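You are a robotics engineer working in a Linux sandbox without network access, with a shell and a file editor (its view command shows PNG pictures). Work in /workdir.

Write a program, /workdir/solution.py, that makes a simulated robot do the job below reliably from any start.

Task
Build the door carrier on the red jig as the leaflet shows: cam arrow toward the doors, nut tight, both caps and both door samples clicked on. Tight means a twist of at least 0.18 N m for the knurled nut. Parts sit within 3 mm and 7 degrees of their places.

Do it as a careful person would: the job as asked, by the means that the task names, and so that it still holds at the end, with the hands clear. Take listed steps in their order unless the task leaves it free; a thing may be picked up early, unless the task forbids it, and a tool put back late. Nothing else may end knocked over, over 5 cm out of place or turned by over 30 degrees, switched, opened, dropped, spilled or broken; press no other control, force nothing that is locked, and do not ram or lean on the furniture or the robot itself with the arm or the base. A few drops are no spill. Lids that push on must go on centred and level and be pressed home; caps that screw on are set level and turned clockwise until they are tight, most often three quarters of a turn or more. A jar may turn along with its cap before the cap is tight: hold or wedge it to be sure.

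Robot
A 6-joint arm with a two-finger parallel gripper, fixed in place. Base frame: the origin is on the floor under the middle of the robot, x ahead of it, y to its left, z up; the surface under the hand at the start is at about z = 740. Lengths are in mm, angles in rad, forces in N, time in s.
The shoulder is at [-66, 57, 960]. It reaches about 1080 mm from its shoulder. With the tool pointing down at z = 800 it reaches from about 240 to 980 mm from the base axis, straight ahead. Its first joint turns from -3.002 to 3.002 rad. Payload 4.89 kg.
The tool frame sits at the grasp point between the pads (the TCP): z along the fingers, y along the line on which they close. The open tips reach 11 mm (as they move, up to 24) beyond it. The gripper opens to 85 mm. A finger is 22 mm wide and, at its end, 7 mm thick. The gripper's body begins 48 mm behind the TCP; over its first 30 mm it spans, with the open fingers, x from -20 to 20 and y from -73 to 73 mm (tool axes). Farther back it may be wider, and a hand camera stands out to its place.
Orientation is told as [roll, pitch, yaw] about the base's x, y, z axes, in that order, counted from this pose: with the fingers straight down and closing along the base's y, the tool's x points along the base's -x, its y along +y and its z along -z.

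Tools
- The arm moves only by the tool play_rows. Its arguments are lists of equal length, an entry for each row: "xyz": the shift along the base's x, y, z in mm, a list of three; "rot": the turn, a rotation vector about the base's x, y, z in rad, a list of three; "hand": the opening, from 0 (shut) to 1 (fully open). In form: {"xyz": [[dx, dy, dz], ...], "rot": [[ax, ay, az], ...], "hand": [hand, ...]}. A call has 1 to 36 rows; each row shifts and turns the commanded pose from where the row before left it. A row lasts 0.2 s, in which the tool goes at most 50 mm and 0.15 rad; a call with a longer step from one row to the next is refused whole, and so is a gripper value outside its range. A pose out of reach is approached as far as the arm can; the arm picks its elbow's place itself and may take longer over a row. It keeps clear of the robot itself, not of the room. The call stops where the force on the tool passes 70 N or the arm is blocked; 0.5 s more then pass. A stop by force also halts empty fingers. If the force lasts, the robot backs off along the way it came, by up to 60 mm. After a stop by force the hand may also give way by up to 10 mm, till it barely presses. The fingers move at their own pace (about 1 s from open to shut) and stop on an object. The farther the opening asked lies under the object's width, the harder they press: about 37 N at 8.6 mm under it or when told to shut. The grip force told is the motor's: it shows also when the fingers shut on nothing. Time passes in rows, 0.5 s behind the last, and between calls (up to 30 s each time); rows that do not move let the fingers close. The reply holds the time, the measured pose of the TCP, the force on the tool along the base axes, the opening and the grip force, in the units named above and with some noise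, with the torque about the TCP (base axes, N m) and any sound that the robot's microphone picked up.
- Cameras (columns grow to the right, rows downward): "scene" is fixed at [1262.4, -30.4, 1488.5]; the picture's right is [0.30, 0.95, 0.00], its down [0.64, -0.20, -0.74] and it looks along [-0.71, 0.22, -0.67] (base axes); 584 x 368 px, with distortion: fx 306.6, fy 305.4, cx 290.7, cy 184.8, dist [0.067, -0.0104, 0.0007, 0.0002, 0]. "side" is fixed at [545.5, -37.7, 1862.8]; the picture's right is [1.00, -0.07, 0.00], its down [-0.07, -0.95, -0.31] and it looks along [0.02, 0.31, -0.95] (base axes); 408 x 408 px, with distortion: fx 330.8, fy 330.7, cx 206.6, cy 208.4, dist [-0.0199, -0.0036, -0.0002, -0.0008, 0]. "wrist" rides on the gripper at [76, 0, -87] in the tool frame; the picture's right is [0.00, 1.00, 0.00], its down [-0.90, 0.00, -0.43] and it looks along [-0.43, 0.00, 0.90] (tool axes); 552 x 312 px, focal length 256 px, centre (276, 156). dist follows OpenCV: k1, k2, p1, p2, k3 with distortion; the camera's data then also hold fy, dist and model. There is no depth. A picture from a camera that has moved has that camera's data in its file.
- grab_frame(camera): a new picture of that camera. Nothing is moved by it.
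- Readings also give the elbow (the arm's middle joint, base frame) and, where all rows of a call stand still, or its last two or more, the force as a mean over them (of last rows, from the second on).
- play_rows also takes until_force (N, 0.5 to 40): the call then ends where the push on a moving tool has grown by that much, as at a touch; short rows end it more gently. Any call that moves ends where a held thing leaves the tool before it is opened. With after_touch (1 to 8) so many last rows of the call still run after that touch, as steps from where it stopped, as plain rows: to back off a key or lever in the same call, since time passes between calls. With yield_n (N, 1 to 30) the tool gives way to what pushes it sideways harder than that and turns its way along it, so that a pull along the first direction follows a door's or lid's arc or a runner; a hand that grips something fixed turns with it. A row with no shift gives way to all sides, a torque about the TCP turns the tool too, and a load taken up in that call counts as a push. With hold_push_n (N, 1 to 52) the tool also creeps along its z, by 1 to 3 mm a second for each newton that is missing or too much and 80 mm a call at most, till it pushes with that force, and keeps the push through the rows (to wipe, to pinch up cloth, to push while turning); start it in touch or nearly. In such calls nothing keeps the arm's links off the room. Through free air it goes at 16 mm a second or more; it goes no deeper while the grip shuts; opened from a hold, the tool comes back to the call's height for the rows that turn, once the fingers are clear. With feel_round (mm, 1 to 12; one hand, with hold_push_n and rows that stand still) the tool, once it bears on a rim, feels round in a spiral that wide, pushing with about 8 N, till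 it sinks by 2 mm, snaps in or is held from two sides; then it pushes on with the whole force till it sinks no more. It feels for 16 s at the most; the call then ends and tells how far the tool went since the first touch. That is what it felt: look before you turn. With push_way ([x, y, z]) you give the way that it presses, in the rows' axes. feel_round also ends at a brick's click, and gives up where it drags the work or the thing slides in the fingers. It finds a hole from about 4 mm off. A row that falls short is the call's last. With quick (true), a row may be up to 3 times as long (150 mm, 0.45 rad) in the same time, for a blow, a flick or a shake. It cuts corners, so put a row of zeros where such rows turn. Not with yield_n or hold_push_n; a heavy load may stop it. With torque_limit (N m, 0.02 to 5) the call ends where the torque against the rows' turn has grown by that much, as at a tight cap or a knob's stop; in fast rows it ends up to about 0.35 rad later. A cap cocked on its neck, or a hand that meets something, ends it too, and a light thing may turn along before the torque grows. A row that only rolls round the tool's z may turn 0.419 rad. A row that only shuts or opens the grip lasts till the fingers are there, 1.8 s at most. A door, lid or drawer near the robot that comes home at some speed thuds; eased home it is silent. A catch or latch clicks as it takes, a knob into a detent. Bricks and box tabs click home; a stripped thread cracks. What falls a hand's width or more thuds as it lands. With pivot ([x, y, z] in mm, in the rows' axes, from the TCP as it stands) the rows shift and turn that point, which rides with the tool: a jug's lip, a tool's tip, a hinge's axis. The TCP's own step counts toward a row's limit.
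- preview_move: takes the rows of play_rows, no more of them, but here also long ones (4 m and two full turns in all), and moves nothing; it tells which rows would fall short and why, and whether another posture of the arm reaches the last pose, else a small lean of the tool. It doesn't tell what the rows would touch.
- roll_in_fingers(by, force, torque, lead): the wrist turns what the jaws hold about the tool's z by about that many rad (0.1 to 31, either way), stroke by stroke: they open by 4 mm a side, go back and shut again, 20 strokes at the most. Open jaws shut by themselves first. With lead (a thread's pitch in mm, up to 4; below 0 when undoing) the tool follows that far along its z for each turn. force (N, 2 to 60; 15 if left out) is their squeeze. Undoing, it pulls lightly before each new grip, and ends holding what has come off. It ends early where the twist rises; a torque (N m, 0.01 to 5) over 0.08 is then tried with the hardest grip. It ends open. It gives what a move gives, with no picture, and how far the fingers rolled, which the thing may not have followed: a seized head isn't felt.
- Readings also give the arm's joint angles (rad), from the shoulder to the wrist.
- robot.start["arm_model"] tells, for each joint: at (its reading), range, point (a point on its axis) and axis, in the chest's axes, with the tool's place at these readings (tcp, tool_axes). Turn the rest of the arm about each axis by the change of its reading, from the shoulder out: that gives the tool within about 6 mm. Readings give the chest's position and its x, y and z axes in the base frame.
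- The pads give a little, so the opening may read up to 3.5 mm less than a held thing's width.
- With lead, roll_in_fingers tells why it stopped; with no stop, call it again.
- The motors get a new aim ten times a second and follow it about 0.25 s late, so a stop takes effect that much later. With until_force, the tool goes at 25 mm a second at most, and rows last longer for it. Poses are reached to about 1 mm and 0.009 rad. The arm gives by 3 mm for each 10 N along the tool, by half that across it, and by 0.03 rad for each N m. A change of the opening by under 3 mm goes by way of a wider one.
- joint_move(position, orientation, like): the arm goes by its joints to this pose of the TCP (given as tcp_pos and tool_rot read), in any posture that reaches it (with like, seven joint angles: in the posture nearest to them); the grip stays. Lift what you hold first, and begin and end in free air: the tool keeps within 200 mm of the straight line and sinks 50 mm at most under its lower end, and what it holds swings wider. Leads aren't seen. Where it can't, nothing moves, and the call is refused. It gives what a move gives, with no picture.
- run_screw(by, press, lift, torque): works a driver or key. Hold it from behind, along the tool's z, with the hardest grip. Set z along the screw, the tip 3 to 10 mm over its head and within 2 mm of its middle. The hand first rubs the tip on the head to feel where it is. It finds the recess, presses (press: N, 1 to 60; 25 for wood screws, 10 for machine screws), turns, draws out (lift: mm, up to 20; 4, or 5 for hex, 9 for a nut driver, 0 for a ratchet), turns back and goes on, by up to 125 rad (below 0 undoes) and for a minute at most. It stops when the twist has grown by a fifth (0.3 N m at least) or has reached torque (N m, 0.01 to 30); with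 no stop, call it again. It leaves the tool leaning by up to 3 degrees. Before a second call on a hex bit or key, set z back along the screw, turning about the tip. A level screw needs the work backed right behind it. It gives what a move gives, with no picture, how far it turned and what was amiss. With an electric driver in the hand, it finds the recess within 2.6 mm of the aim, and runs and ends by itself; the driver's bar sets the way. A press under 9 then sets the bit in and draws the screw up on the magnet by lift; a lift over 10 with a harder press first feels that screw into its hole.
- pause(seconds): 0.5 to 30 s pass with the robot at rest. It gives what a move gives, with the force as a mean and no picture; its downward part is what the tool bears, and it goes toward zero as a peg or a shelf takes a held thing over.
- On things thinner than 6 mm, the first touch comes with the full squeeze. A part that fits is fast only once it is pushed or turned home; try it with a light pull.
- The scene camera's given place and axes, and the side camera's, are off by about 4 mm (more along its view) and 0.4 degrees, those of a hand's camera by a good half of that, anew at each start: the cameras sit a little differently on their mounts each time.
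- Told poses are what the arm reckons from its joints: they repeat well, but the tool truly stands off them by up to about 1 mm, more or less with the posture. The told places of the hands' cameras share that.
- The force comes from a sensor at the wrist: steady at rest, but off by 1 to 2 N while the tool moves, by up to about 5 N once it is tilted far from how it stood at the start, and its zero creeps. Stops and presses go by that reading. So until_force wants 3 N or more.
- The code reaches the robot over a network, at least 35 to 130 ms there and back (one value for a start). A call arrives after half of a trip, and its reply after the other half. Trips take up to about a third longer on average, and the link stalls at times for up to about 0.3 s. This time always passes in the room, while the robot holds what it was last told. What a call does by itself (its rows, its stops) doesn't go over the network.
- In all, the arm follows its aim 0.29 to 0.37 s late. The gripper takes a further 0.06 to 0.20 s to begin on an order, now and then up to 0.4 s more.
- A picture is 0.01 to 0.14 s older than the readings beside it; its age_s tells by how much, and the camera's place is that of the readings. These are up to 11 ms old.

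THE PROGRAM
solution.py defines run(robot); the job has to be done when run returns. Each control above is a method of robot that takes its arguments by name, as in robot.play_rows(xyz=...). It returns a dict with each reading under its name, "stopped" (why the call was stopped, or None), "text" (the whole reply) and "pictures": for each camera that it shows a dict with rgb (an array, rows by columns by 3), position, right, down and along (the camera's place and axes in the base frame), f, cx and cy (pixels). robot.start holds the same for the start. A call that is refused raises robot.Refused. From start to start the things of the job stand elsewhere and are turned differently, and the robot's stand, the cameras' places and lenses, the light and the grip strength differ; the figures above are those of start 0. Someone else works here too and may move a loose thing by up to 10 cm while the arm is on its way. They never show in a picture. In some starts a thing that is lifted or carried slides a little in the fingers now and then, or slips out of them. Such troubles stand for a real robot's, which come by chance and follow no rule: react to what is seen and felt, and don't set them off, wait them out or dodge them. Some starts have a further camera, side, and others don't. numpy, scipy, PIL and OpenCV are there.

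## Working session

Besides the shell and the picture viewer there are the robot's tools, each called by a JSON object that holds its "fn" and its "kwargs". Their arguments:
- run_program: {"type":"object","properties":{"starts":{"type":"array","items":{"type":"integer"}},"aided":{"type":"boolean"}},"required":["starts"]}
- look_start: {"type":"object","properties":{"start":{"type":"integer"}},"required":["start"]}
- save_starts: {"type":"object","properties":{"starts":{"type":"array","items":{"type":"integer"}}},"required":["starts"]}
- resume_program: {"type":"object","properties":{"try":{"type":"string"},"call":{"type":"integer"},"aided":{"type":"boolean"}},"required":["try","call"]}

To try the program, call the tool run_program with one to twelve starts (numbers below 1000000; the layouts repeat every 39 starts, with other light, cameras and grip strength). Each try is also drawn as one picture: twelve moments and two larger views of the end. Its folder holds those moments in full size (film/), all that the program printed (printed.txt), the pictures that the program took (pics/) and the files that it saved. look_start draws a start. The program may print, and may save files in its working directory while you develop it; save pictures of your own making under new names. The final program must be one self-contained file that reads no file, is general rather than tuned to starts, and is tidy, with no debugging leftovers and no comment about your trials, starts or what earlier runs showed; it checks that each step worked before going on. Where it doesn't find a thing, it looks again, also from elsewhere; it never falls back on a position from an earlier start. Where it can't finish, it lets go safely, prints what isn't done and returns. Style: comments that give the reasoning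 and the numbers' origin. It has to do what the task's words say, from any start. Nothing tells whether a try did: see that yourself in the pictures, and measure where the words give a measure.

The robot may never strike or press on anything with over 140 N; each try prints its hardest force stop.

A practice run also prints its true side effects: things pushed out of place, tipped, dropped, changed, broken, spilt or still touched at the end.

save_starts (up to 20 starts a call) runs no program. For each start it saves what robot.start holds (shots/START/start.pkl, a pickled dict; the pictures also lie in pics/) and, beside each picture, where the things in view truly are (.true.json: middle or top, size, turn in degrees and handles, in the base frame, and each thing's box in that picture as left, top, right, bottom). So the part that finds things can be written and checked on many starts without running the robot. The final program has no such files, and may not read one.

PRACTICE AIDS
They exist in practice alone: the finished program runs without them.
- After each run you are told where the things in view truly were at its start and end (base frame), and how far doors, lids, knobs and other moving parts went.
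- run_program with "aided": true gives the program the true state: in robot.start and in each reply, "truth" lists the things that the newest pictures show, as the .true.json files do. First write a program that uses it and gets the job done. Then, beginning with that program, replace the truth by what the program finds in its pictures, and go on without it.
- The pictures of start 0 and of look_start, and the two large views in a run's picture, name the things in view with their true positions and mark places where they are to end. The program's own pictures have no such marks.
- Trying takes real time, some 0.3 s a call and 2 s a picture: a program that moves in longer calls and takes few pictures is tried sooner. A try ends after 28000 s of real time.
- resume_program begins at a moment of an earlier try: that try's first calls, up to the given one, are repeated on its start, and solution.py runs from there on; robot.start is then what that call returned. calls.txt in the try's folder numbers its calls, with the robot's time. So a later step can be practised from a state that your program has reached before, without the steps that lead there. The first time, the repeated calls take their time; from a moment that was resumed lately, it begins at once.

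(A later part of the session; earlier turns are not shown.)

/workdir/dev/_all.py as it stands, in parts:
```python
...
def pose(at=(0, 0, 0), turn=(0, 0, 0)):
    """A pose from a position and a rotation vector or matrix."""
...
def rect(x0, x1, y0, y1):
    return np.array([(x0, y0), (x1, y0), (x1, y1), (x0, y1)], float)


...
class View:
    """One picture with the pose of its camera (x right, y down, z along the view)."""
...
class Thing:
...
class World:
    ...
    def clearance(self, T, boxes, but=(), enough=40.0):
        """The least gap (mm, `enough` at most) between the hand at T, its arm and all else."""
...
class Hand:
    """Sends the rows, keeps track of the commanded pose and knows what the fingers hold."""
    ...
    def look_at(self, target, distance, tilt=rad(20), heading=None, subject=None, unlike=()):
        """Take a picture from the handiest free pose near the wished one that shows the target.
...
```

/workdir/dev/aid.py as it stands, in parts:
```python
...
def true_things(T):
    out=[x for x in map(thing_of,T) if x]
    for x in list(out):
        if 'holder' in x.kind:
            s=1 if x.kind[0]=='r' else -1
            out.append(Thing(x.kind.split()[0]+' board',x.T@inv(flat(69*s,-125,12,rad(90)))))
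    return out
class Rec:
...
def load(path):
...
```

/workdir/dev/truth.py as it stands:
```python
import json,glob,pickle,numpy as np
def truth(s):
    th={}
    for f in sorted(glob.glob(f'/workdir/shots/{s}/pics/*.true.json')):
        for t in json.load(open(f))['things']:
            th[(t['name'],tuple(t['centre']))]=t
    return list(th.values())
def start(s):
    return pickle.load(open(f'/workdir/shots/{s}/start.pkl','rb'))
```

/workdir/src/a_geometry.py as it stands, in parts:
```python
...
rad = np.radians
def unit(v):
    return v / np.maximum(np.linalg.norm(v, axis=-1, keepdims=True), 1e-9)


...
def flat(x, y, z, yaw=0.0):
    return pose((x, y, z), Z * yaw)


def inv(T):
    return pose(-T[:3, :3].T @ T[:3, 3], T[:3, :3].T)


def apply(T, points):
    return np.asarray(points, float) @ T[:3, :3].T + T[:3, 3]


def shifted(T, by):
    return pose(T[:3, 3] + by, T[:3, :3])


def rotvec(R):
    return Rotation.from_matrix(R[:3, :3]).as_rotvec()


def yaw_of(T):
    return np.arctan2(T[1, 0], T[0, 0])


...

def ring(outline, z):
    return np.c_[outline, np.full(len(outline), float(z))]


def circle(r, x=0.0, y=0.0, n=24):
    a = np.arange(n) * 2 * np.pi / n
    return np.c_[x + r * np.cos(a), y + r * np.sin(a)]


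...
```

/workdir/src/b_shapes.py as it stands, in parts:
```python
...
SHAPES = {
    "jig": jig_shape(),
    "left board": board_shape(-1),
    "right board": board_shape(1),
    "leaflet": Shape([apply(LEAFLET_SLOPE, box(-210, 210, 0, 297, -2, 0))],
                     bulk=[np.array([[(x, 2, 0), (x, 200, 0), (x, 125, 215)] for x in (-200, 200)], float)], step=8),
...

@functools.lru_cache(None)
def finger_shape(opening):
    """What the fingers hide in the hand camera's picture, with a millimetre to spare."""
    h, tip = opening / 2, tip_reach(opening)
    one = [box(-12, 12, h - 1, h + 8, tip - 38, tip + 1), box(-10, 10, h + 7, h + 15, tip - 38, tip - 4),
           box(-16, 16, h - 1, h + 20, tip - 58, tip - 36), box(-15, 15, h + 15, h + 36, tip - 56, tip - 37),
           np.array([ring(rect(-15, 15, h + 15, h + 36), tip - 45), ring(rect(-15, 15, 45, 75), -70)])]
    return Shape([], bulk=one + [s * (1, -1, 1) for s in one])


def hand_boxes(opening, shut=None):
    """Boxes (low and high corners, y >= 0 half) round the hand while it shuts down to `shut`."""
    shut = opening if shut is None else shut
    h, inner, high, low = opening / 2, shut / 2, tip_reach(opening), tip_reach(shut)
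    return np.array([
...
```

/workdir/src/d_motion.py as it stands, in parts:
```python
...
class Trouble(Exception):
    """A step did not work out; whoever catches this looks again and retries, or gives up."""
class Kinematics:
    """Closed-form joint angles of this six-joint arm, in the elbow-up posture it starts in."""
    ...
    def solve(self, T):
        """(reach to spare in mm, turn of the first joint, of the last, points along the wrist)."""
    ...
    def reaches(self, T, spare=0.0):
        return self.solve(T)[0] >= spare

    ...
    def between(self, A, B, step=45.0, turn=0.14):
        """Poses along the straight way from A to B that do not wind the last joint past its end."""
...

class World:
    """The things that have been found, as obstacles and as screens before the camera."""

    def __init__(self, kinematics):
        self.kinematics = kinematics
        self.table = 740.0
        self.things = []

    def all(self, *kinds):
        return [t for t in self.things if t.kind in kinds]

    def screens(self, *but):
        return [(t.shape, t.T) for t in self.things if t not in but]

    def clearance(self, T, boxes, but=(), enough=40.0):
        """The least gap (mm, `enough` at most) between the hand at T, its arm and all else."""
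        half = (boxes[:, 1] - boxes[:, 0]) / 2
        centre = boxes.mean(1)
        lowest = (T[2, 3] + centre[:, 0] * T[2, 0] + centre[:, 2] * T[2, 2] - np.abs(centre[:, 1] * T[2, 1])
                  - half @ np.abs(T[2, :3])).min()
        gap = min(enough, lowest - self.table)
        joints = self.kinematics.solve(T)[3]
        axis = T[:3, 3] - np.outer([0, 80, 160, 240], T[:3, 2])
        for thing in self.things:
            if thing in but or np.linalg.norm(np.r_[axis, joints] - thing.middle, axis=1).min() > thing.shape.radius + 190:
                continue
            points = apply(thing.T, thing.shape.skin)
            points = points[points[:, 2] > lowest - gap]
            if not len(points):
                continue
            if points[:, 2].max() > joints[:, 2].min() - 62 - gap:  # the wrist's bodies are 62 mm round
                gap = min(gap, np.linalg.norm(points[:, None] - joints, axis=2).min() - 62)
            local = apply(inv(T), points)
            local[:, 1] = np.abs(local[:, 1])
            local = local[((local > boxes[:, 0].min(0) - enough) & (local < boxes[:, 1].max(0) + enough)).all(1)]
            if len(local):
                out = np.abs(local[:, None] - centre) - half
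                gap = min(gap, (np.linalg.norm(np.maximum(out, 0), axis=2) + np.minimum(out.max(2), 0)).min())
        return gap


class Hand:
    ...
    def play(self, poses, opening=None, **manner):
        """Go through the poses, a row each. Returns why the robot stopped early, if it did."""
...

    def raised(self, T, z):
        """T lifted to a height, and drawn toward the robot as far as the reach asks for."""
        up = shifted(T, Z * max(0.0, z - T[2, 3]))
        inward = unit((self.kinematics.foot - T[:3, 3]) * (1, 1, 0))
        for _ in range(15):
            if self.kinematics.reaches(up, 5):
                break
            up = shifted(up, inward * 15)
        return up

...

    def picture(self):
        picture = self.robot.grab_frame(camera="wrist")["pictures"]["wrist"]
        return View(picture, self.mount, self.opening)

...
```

View /workdir/v/a.png

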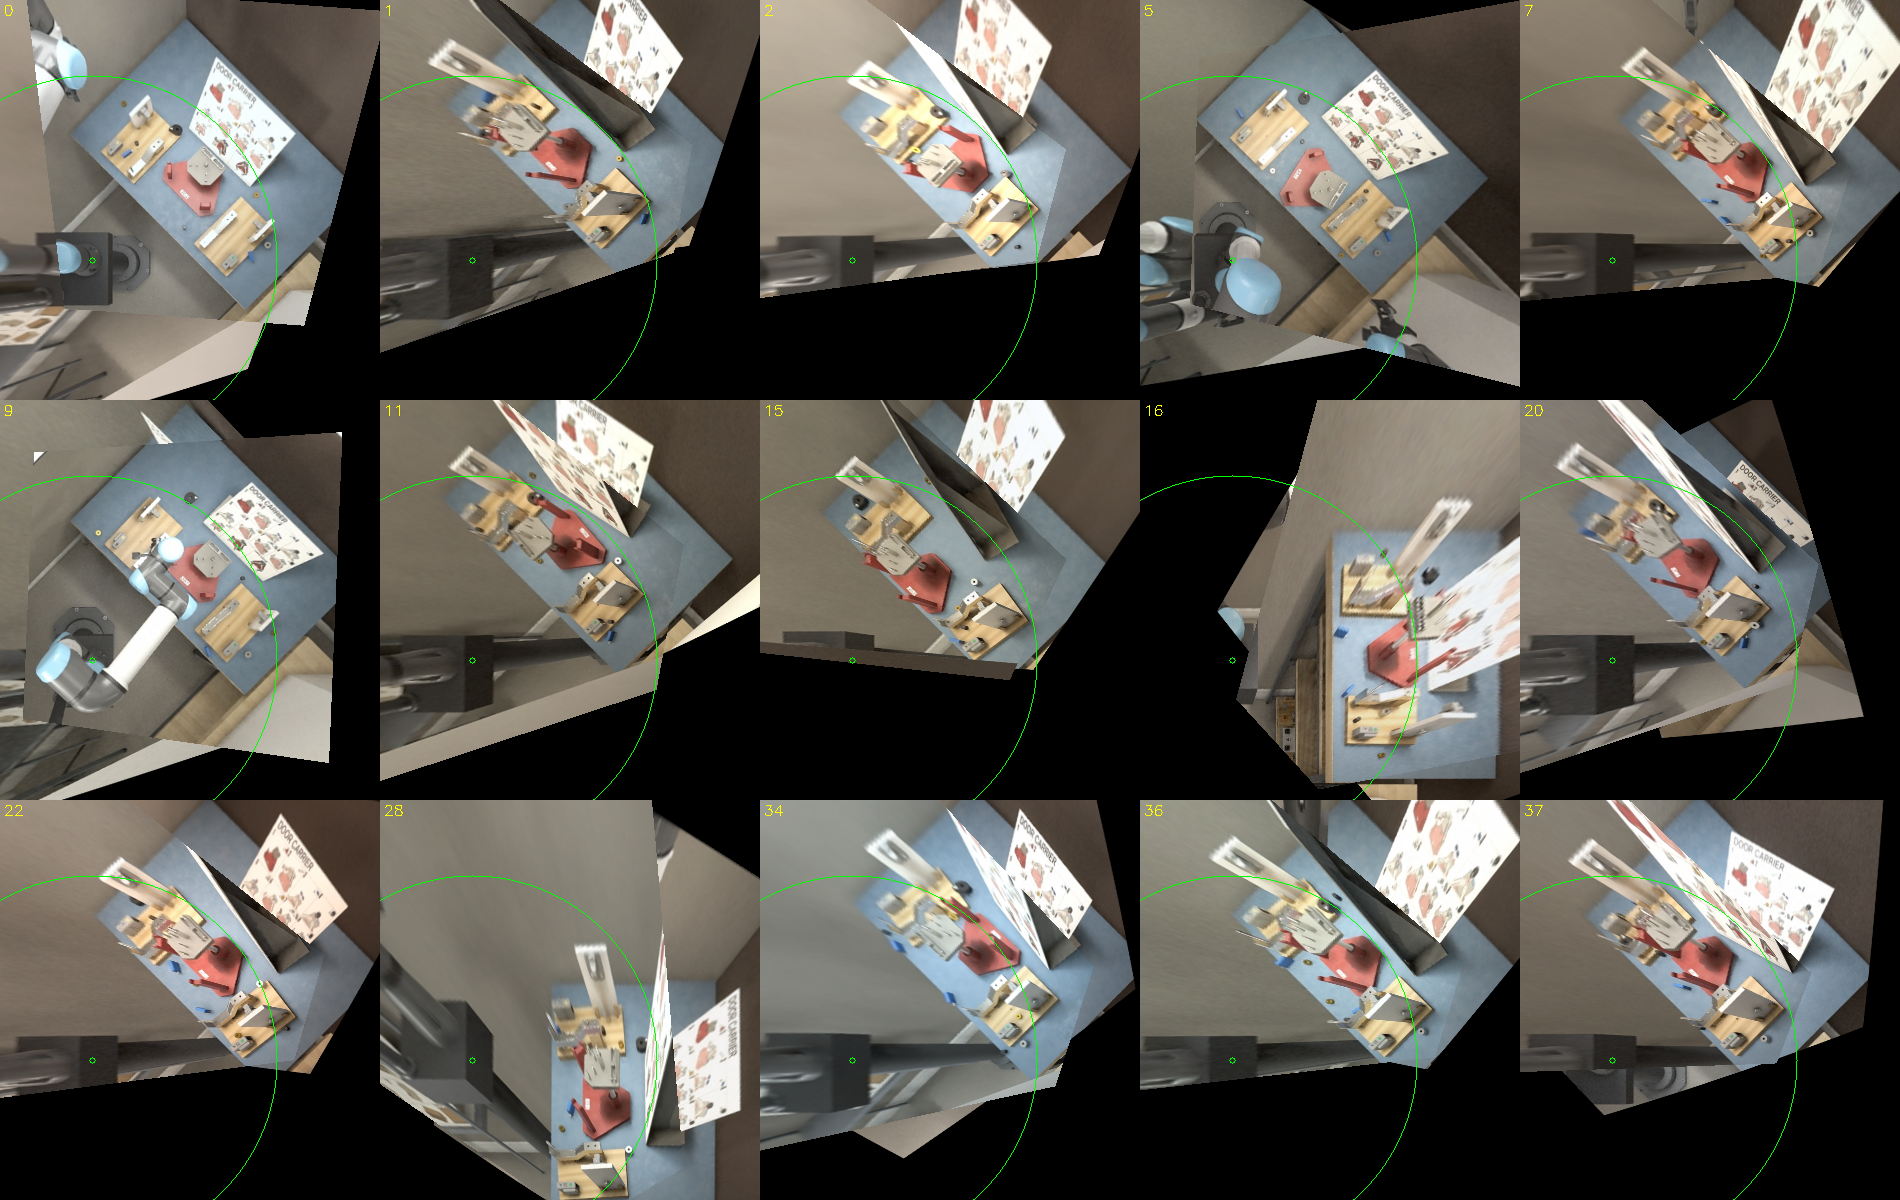

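```bash
cd /workdir; python - <<'E'
p='src/d_motion.py';s=open(p).read()
# ---- world
old=s[s.index("class World:"):s.index("    def all(self, *kinds):")]
s=s.replace(old,'''class World:
    """The things that have been found, as obstacles and as screens before the camera."""

    CELL, CORNER, CELLS = 5.0, np.array([-1150.0, -1300.0]), (520, 520)  # a map round the whole reach

    def __init__(self, kinematics):
        self.kinematics = kinematics
        self.table = 740.0
        self.things = []
        self.top = np.zeros(self.CELLS, np.float32)  # mm inside the table's outline
        self.room = np.full(self.CELLS, 1e3, np.float32)  # mm from where a wall may stand

    def cells(self, points):
        index = np.clip(np.rint((points[..., :2] - self.CORNER) / self.CELL).astype(int), 0, self.CELLS[0] - 1)
        return index[..., 0], index[..., 1]

    def set_outline(self, points):
        """Walls may stand right at the table's edges, except on the robot's side."""
        def inside(points):
            hull = cv2.convexHull(np.transpose(self.cells(points)[::-1]).astype(np.int32))
            filled = cv2.fillConvexPoly(np.zeros(self.CELLS, np.uint8), hull, 1)
            return self.CELL * (cv2.distanceTransform(filled, cv2.DIST_L2, 5)
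                                - cv2.distanceTransform(1 - filled, cv2.DIST_L2, 5))
        self.top = inside(points)
        self.room = inside(np.r_[points[:, :2], circle(380, *self.kinematics.foot[:2])]) + 25

    def heights(self, margins, but=()):
        """For each margin, a map of the highest point within that distance."""
        top = np.full(self.CELLS, self.table, np.float32)
        for thing in self.things:
            if thing not in but:
                points = apply(thing.T, thing.shape.skin)
                np.maximum.at(top, self.cells(points), points[:, 2])
        return [cv2.dilate(top, disc(margin / self.CELL)) for margin in margins]

''')
s=s.replace('''        joints = self.kinematics.solve(T)[3]
        axis = T[:3, 3] - np.outer([0, 80, 160, 240], T[:3, 2])
''','''        joints = self.kinematics.solve(T)[3]
        axis = T[:3, 3] - np.outer([0, 80, 160, 240], T[:3, 2])
        rim = apply(T, [(108, 0, -100), (-60, 0, -100), (0, 74, -50), (0, -74, -50), (0, 0, 20)])
        gap = min(gap, joints[:, 2].min() - 62 - self.table,
                  self.room[self.cells(rim)].min(), self.room[self.cells(joints[:2])].min() - 62)
''')
old=s[s.index("    def raised(self, T, z):"):s.index("    def picture(self):")]
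s=s.replace(old,'''    def outside(self, opening):
        """Points on the hand and on what it holds (tool frame), about 12 mm apart."""
        points = [hand_skin(round(max(opening, self.opening)), round(min(opening, self.opening)))]
        if self.held:
            skin = self.held.shape.skin
            points.append(apply(self.grip, skin[np.unique(np.round(skin / 8), axis=0, return_index=True)[1]]))
        return np.concatenate(points)

    def route(self, goal, opening):
        """Poses along the best of some bowed ways to the goal, each no higher than it must be.

        A way keeps 22 mm clear, and 8 mm near its ends; it leaves and reaches them upright.
        Height costs most with a load, since a thing that falls from low down stays near.
        """
        world, kinematics, start = self.world, self.kinematics, self.aim
        tight, wide, wider = world.heights((9, 24, 75), [self.held])
        wide = np.maximum(wide, world.table + 14)  # a small part may lie where none was seen
        outside = self.outside(opening)
        straight = [start] + kinematics.between(start, goal, 14, 0.07)
        t = np.linspace(0, 1, len(straight))
        across = unit(np.cross(Z, goal[:3, 3] - start[:3, 3] + X * 1e-3))
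        length = np.linalg.norm((goal - start)[:2, 3])

        def reached(T):
            inward = unit((kinematics.foot - T[:3, 3]) * (1, 1, 0))
            near = np.linalg.norm((kinematics.foot - T[:3, 3])[:2]) < 500
            for shift in np.arange(0, 130, 10) * (-1 if near else 1):
                if kinematics.reaches(shifted(T, inward * shift), -3):
                    return shifted(T, inward * shift)

        def least(T):
            from_end = min(np.linalg.norm((T - end)[:2, 3]) for end in (start, goal))
            heights, spare = (tight, 6) if from_end < 45 else (wide, 22)
            points, joints = apply(T, outside), kinematics.solve(T)[3]
            lacking = max((heights[world.cells(points)] + spare - points[:, 2]).max(),
                          (wider[world.cells(joints)] + 66 - joints[:, 2]).max())
            return T[2, 3] + lacking + 1e3 * (from_end > 45 and world.room[world.cells(points)].min() < 0)

        best = None
        for bow in (0, 60, -60, 130, -130, 220, -220):
            if bow and (abs(bow) > length + 60 and best or best and best[0] < np.hypot(length, 2 * bow) + 60):
                continue
            way = [shifted(T, across * bow * np.sin(np.pi * k)) for T, k in zip(straight, t)]
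            for _ in range(2):  # higher up the reach is shorter
                way = [reached(T) for T in way]
                if any(T is None for T in way):
                    break
                at = np.array([T[:3, 3] for T in way])
                along = np.r_[0, np.cumsum(np.maximum(np.linalg.norm(np.diff(at[:, :2], axis=0), axis=1), 4))]
                z = np.array([least(T) for T in way])
                z = np.maximum(z, [T[2, 3] for T in straight]) if not self.held else z
                z[[0, -1]] = np.maximum(z[[0, -1]], (start[2, 3], goal[2, 3]))
                z = (z - 0.8 * np.maximum(np.abs(along[:, None] - along) - 15, 0)).max(1)
                z = np.minimum(np.maximum.accumulate(z), np.maximum.accumulate(z[::-1])[::-1])
                way = [shifted(T, Z * (height - T[2, 3])) for T, height in zip(way, z)]
            else:
                at = np.array([T[:3, 3] for T in (start, *way, goal)])
                high = (at[1:, 2] - world.table) / 100
                cost = np.linalg.norm(np.diff(at, axis=0), axis=1) @ (1 + high ** 2 if self.held else high ** 0)
                if z.max() < world.table + 520 and (best is None or cost < best[0]):
                    best = cost, way
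        if best is None:
            raise Trouble("no free way for the hand")
        return best[1]

    def go(self, goal, opening=None):
        """Travel through free air, slower with a load. The arm lags, so it rests a row at corners."""
        way = self.route(goal, self.asked if opening is None else opening)
        step = 30 if self.held else 48
        poses = []
        for leg in ([way[0]], way, [goal]):
            last = poses[-1] if poses else self.aim
            if max(np.abs(T - last).max() for T in leg) < 1e-3:
                continue
            fine = [T for a, b in zip([last, *leg], leg) for T in self.kinematics.between(a, b, 6, 0.035)]
            for T, following in zip(fine, fine[1:]):
                if (np.linalg.norm((following - last)[:3, 3]) > step
                        or np.linalg.norm(rotvec(following @ inv(last))) > 0.145):
                    poses.append(last := T)
            poses += [fine[-1]] * (1 if leg[-1] is goal else 2)
        if self.play(poses or [goal], opening):
            raise Trouble(f"the hand was stopped on its way: {self.reply['stopped']}")

''')
open(p,'w').write(s)
p='src/b_shapes.py';s=open(p).read()
s+='''

@functools.lru_cache(None)
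def hand_skin(opening, shut):
    """Points on those boxes, 12 mm apart and up to the flange."""
    points = []
    for low, high in hand_boxes(opening, shut):
        low = np.maximum(low, (-200, 0, -200))
        grid = np.meshgrid(*[np.linspace(a, b, int((b - a) / 12) + 2) for a, b in zip(low, high)])
        grid = np.stack(grid, -1).reshape(-1, 3)
        points.append(grid[((grid == low) | (grid == high)).any(1)])
    points = np.concatenate(points)
    return np.r_[points, points * (1, -1, 1)]
'''
open(p,'w').write(s)
p='src/a_geometry.py';s=open(p).read()
s=s.replace('''def ring(outline, z):''','''def disc(radius):
    """A round kernel for widening or narrowing masks and maps."""
    k = np.arange(-int(radius), int(radius) + 1)
    return (np.hypot(k, k[:, None]) <= radius + 0.3).astype(np.uint8)


def ring(outline, z):''')
open(p,'w').write(s)
E
cd dev; cat >> aid.py <<'E'
def layout(st):
    """the saved truth of the layout that this start shows"""
    import truth as tr
    T=st['truth'];key=lambda t:(t['name'],)+tuple(t['centre'])
    best=max(range(39),key=lambda s:sum(any(t['name']==u['name'] and np.abs(np.subtract(t['centre'],u['centre'])).max()<3 for u in T) for t in tr.truth(s)))
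    return best,tr.truth(best)
def guess_leaflet(W):
    b=[t.T for t in W.all('left board','right board')];c=(b[0][:3,3]+b[1][:3,3])/2
    yaw=rad(45)*round((yaw_of(b[0])+yaw_of(b[1]))/2/rad(45))
    return flat(*c,yaw)
E
cat > t5.py <<'E'
from aid import *
from truth import *
for s in (0,1,5,9,16,28,34):
    st=start(s);K=Kinematics(st);W=World(K);W.things=true_things(truth(s));B=guess_leaflet(W)
    v=View(st['pictures']['scene']);best=None
    for dy in range(100,260,20):
      for dx in (-60,0,60):
        for a in (-8,0,8):
            f=fit(SHAPES['leaflet'],B@flat(dx,dy,0,rad(a)),[v,View(st['pictures']['side'])],[15,15,0,0,0,.06])
            if best is None or f.score>best.score: best=f
    r=inv(B)@best.T;print(s,r[:3,3],np.degrees(yaw_of(r)),best.score,apply(inv(B),W.all('jig')[0].T[:3,3]))
E
python t5.py
```

```text
0 [ -5.32 228.28   0.  ] 1.348946837189636 0.8045870154591611 [  5.16 116.47   0.25]
1 [-34.1  272.34   0.  ] -8.768162593775903 0.6725916245164812 [-20.51  90.96   0.25]
5 [ 25.24 218.09   0.  ] -3.366347152177705 0.7061806443587468 [ 71.98 -25.56   0.25]
9 [ 56.27 259.9    0.  ] 0.28794932829860276 0.641356466884808 [ -8.27 122.13   0.25]
16 [-43.97 252.11   0.  ] 0.919080274396505 0.5408064855666143 [ 2.92 17.27  0.25]
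28 [-22.44 260.23   0.  ] 0.9595750079306209 0.7096845979285253 [  8.29 123.25   0.25]
34 [ 84.53 240.92   0.  ] -6.303740397770654 0.7084953212459305 [13.6  15.9   0.25]
```

```bash
cd /workdir/dev; cat >> aid.py <<'E'
def true_world(st):
    s,T=layout(st);K=Kinematics(st);W=World(K);W.things=true_things(T);B=guess_leaflet(W);best=None
    import truth as tr
    vs=[View(p) for c,p in tr.start(s)['pictures'].items() if c!='wrist']
    for dy in (200,240,280):
      for dx in (-60,0,60):
        for a in (-6,6):
            f=fit(SHAPES['leaflet'],B@flat(dx,dy,0,rad(a)),vs,[18,15,0,0,0,.06])
            if best is None or f.score>best.score: best=f
    W.things.append(Thing('leaflet',best.T));W.set_outline(apply(B,ring(rect(-600,600,-200,560),0)))
    return s,W
E
cat > exp3.py <<'E'
from aid import *
def run(robot):
    robot=Rec(robot);s,W=true_world(robot.start);H=Hand(robot,W);K=W.kinematics
    jig=W.all('jig')[0];c=jig.middle-K.foot;az=np.arctan2(c[1],c[0]);r=np.hypot(*c[:2]);tags=[]
    def tag(*a): tags.append((robot.n,)+a);pickle.dump((s,tags,[(t.kind,t.T) for t in W.things]),open('tags.pkl','wb'))
    t0=time.process_time()
    for k in (-1,0,1)[::1 if np.cross(c,H.T[:3,3]-K.foot)[2]<0 else -1]:
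        a=az+k*np.arctan(350/r);q=max(380,(r if k==0 else np.hypot(r,300))-170)
        H.go(pose((*(K.foot[:2]+q*np.array([np.cos(a),np.sin(a)])),1130),flat(0,0,0,a)[:3,:3]@DOWN));H.picture();tag('high')
    c=apply(jig.T,(0,-20,100))
    for h,d in [(-135,230),(-45,170),(45,230),(135,170)]:
        H.look_at(c,d,rad(25),az+rad(h),jig);tag('jig')
    small=W.all('damper','cam','nut','bush','cap')
    for b,h in zip(W.all('left board')+W.all('right board'),(-110,110)):
        H.look_at(b.middle,340,rad(20),az+rad(h),b);tag('board')
        for t in sorted([t for t in small if min(W.all('left board','right board'),key=lambda x:np.linalg.norm(x.middle-t.middle)) is b],key=lambda t:t.T[0,3]):
            try:
                v=H.look_at(t.middle,170,rad(25),None,t);tag('close',W.things.index(t))
                H.look_at(t.middle,150,rad(38),None,t,[v]);tag('close',W.things.index(t))
            except Trouble as e: print(t.kind,t.middle,e)
    print('cpu',time.process_time()-t0)
E
cat > fake.py <<'E'
"""a kinematic stand-in for the robot: checks that calls are legal and that paths are clear"""
from aid import *
import truth as tr
class Fake:
    class Refused(Exception): pass
    def __init__(s,n):
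        s.start=dict(tr.start(n));s.start['truth']=tr.truth(n);s.T=pose(s.start['tcp_pos'],DOWN);s.t=0;s.op=85.;s.path=[]
    def reply(s):
        return dict(stopped=None,text='',time=s.t,tcp_pos=list(s.T[:3,3]),tool_rot=list(Rotation.from_matrix(s.T[:3,:3]@DOWN).as_euler('xyz')),contact_force=[0,0,0],moment=[0,0,0],opening=s.op,finger_force=0)
    def play_rows(s,xyz,rot,hand,**k):
        assert len(xyz)<=36
        for d,w,h in zip(xyz,rot,hand):
            assert np.linalg.norm(d)<=50 and np.linalg.norm(w)<=.15,(d,w)
            s.T=pose(s.T[:3,3]+d,pose(turn=w)[:3,:3]@s.T[:3,:3]);s.t+=.2;s.op=85*h;s.path.append(s.T)
        s.t+=.7;return s.reply()
    def grab_frame(s,camera):
        C=s.T@HAND_CAMERA
        return dict(pictures={'wrist':dict(rgb=np.zeros((312,552,3),np.uint8),position=C[:3,3],right=C[:3,0],down=C[:3,1],along=C[:3,2],f=256.,cx=276.,cy=156.)})
if __name__=='__main__':
    import exp3,os;os.chdir('/tmp')
    for n in map(int,sys.argv[1:]):
        f=Fake(n);exp3.run(f);_,W=true_world(f.start)
        print(n,f.t,len(f.path),min(W.clearance(T,hand_boxes(85)) for T in f.path),min(W.kinematics.solve(T)[0] for T in f.path))
E
python fake.py 0 7 16 34 28 5
```

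```text
cpu 2.2083049579999994
0 85.30000000000055 332 -6.984499 28.20217934850382
cpu 2.037133401
7 82.50000000000051 318 17.68400902078755 6.114811298076347
cpu 2.322452030000001
16 92.90000000000066 370 10.0 2.854815963729493
cpu 2.7433829140000014
34 104.20000000000081 423 6.084394567379476 8.668998787292637
cpu 2.045258382
28 80.10000000000048 306 18.610169480730534 6.207343490281687
cpu 2.408529448000003
5 107.60000000000085 433 6.550213617048315 25.44460161222912
```

```bash
cd /workdir/dev; cat > t6.py <<'E'
from fake import *
import exp3,os;os.chdir('/tmp')
for n in (0,34,5):
    f=Fake(n);exp3.run(f);_,W=true_world(f.start)
    for i,T in enumerate(f.path):
        g=W.clearance(T,hand_boxes(85))
        if g<9:
            r=W.room.copy();W.room[:]=1e3;print(n,i,T[:3,3],g,W.clearance(T,hand_boxes(85)));W.room=r
E
python t6.py; cat > ../solution.py <<'E'
import sys; sys.path.insert(0,'/workdir/dev')
from exp3 import run
E
```

```text
cpu 2.0736901189999997
0 134 [220.69 775.21 809.82] 4.0 40.0
0 135 [220.69 775.28 809.41] -3.0 40.0
0 136 [220.69 775.34 809.  ] -6.984499 40.0
0 137 [220.69 775.41 808.59] -6.984499 40.0
0 138 [220.7  775.48 808.18] -6.984499 40.0
0 139 [220.7  775.55 807.77] -6.984499 40.0
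0 140 [220.7  775.62 807.36] 0.01550293 40.0
0 141 [220.7  775.69 806.95] 4.0 40.0
cpu 3.3578331529999996
34 221 [606.29 698.02 814.7 ] 7.818925577923629 7.818925577923629
34 222 [607.09 698.15 813.63] 6.769817342514067 6.769817342514067
34 223 [607.89 698.29 812.95] 6.097645861456236 6.097645861456236
34 224 [608.69 698.42 812.93] 6.1062350250292 6.1062350250292
34 225 [609.49 698.56 812.92] 6.095868208415901 6.095868208415901
34 226 [610.29 698.69 812.9 ] 6.098664670483423 6.098664670483423
34 227 [611.09 698.83 812.88] 6.084394567379476 6.084394567379476
34 228 [611.88 698.96 812.87] 6.110754666456238 6.110754666456238
34 229 [612.68 699.1  812.86] 6.148921929239883 6.148921929239883
34 230 [613.48 699.23 812.85] 6.183473171679189 6.183473171679189
34 231 [614.28 699.37 812.82] 7.753225325397472 7.753225325397472
cpu 2.592844369999998
5 166 [101.83 719.3  802.23] 8.056031124543667 8.056031124543667
5 167 [101.83 719.37 802.23] 7.7115778767444665 7.7115778767444665
5 168 [101.82 719.44 802.23] 7.277347588866746 7.277347588866746
5 282 [598.71  22.5  803.14] 8.571244013335567 8.571244013335567
5 283 [598.77  22.47 803.14] 7.918460491906584 7.918460491906584
5 284 [598.83  22.43 803.14] 7.356129475628108 7.356129475628108
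5 285 [598.89  22.39 803.14] 7.301581660505754 7.301581660505754
5 286 [598.95  22.36 803.14] 7.087145670412757 7.087145670412757
5 287 [599.    22.32 803.14] 6.664493387377737 6.664493387377737
5 288 [599.06  22.29 803.14] 6.550213617048315 6.550213617048315
5 289 [599.12  22.25 803.14] 8.257056646797855 8.257056646797855
```

```bash
cd /workdir; python - <<'E'
p='src/d_motion.py';s=open(p).read()
s=s.replace("+ 1e3 * (from_end > 45 and world.room[world.cells(points)].min() < 0)","+ 1e3 * (room(T) < wall)")
s=s.replace('''        def least(T):''','''        def room(T):
            return world.room[world.cells(apply(T, outside))].min()

        def least(T):''')
s=s.replace('''        best = None
        for bow in (0, 60''','''        best, wall = None, min(0, room(start) - 5, room(goal) - 5)
        for bow in (0, 60''')
open(p,'w').write(s)
E
cd dev; python fake.py 0 1 2 3 4 6 8 9 10 11 | grep -v cpu
```

```text
0 85.30000000000055 332 11.0 28.202179348503932
1 81.4000000000005 316 11.437765734314155 5.8411074134578485
2 71.90000000000039 279 10.90749352402879 13.919839450602694
3 82.60000000000052 322 6.596475562410056 26.585349057046187
4 112.3000000000009 453 7.327483444087688 6.19705646169022
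6 114.00000000000094 465 9.330331391791876 15.612076703872946
8 81.90000000000055 322 6.537135522921696 14.166915878484474
9 90.20000000000063 360 18.82963887541874 6.835075677373538
10 84.10000000000053 326 7.503050305536236 45.838114462087674
11 78.70000000000047 306 10.890423658152967 16.30015089564722
```

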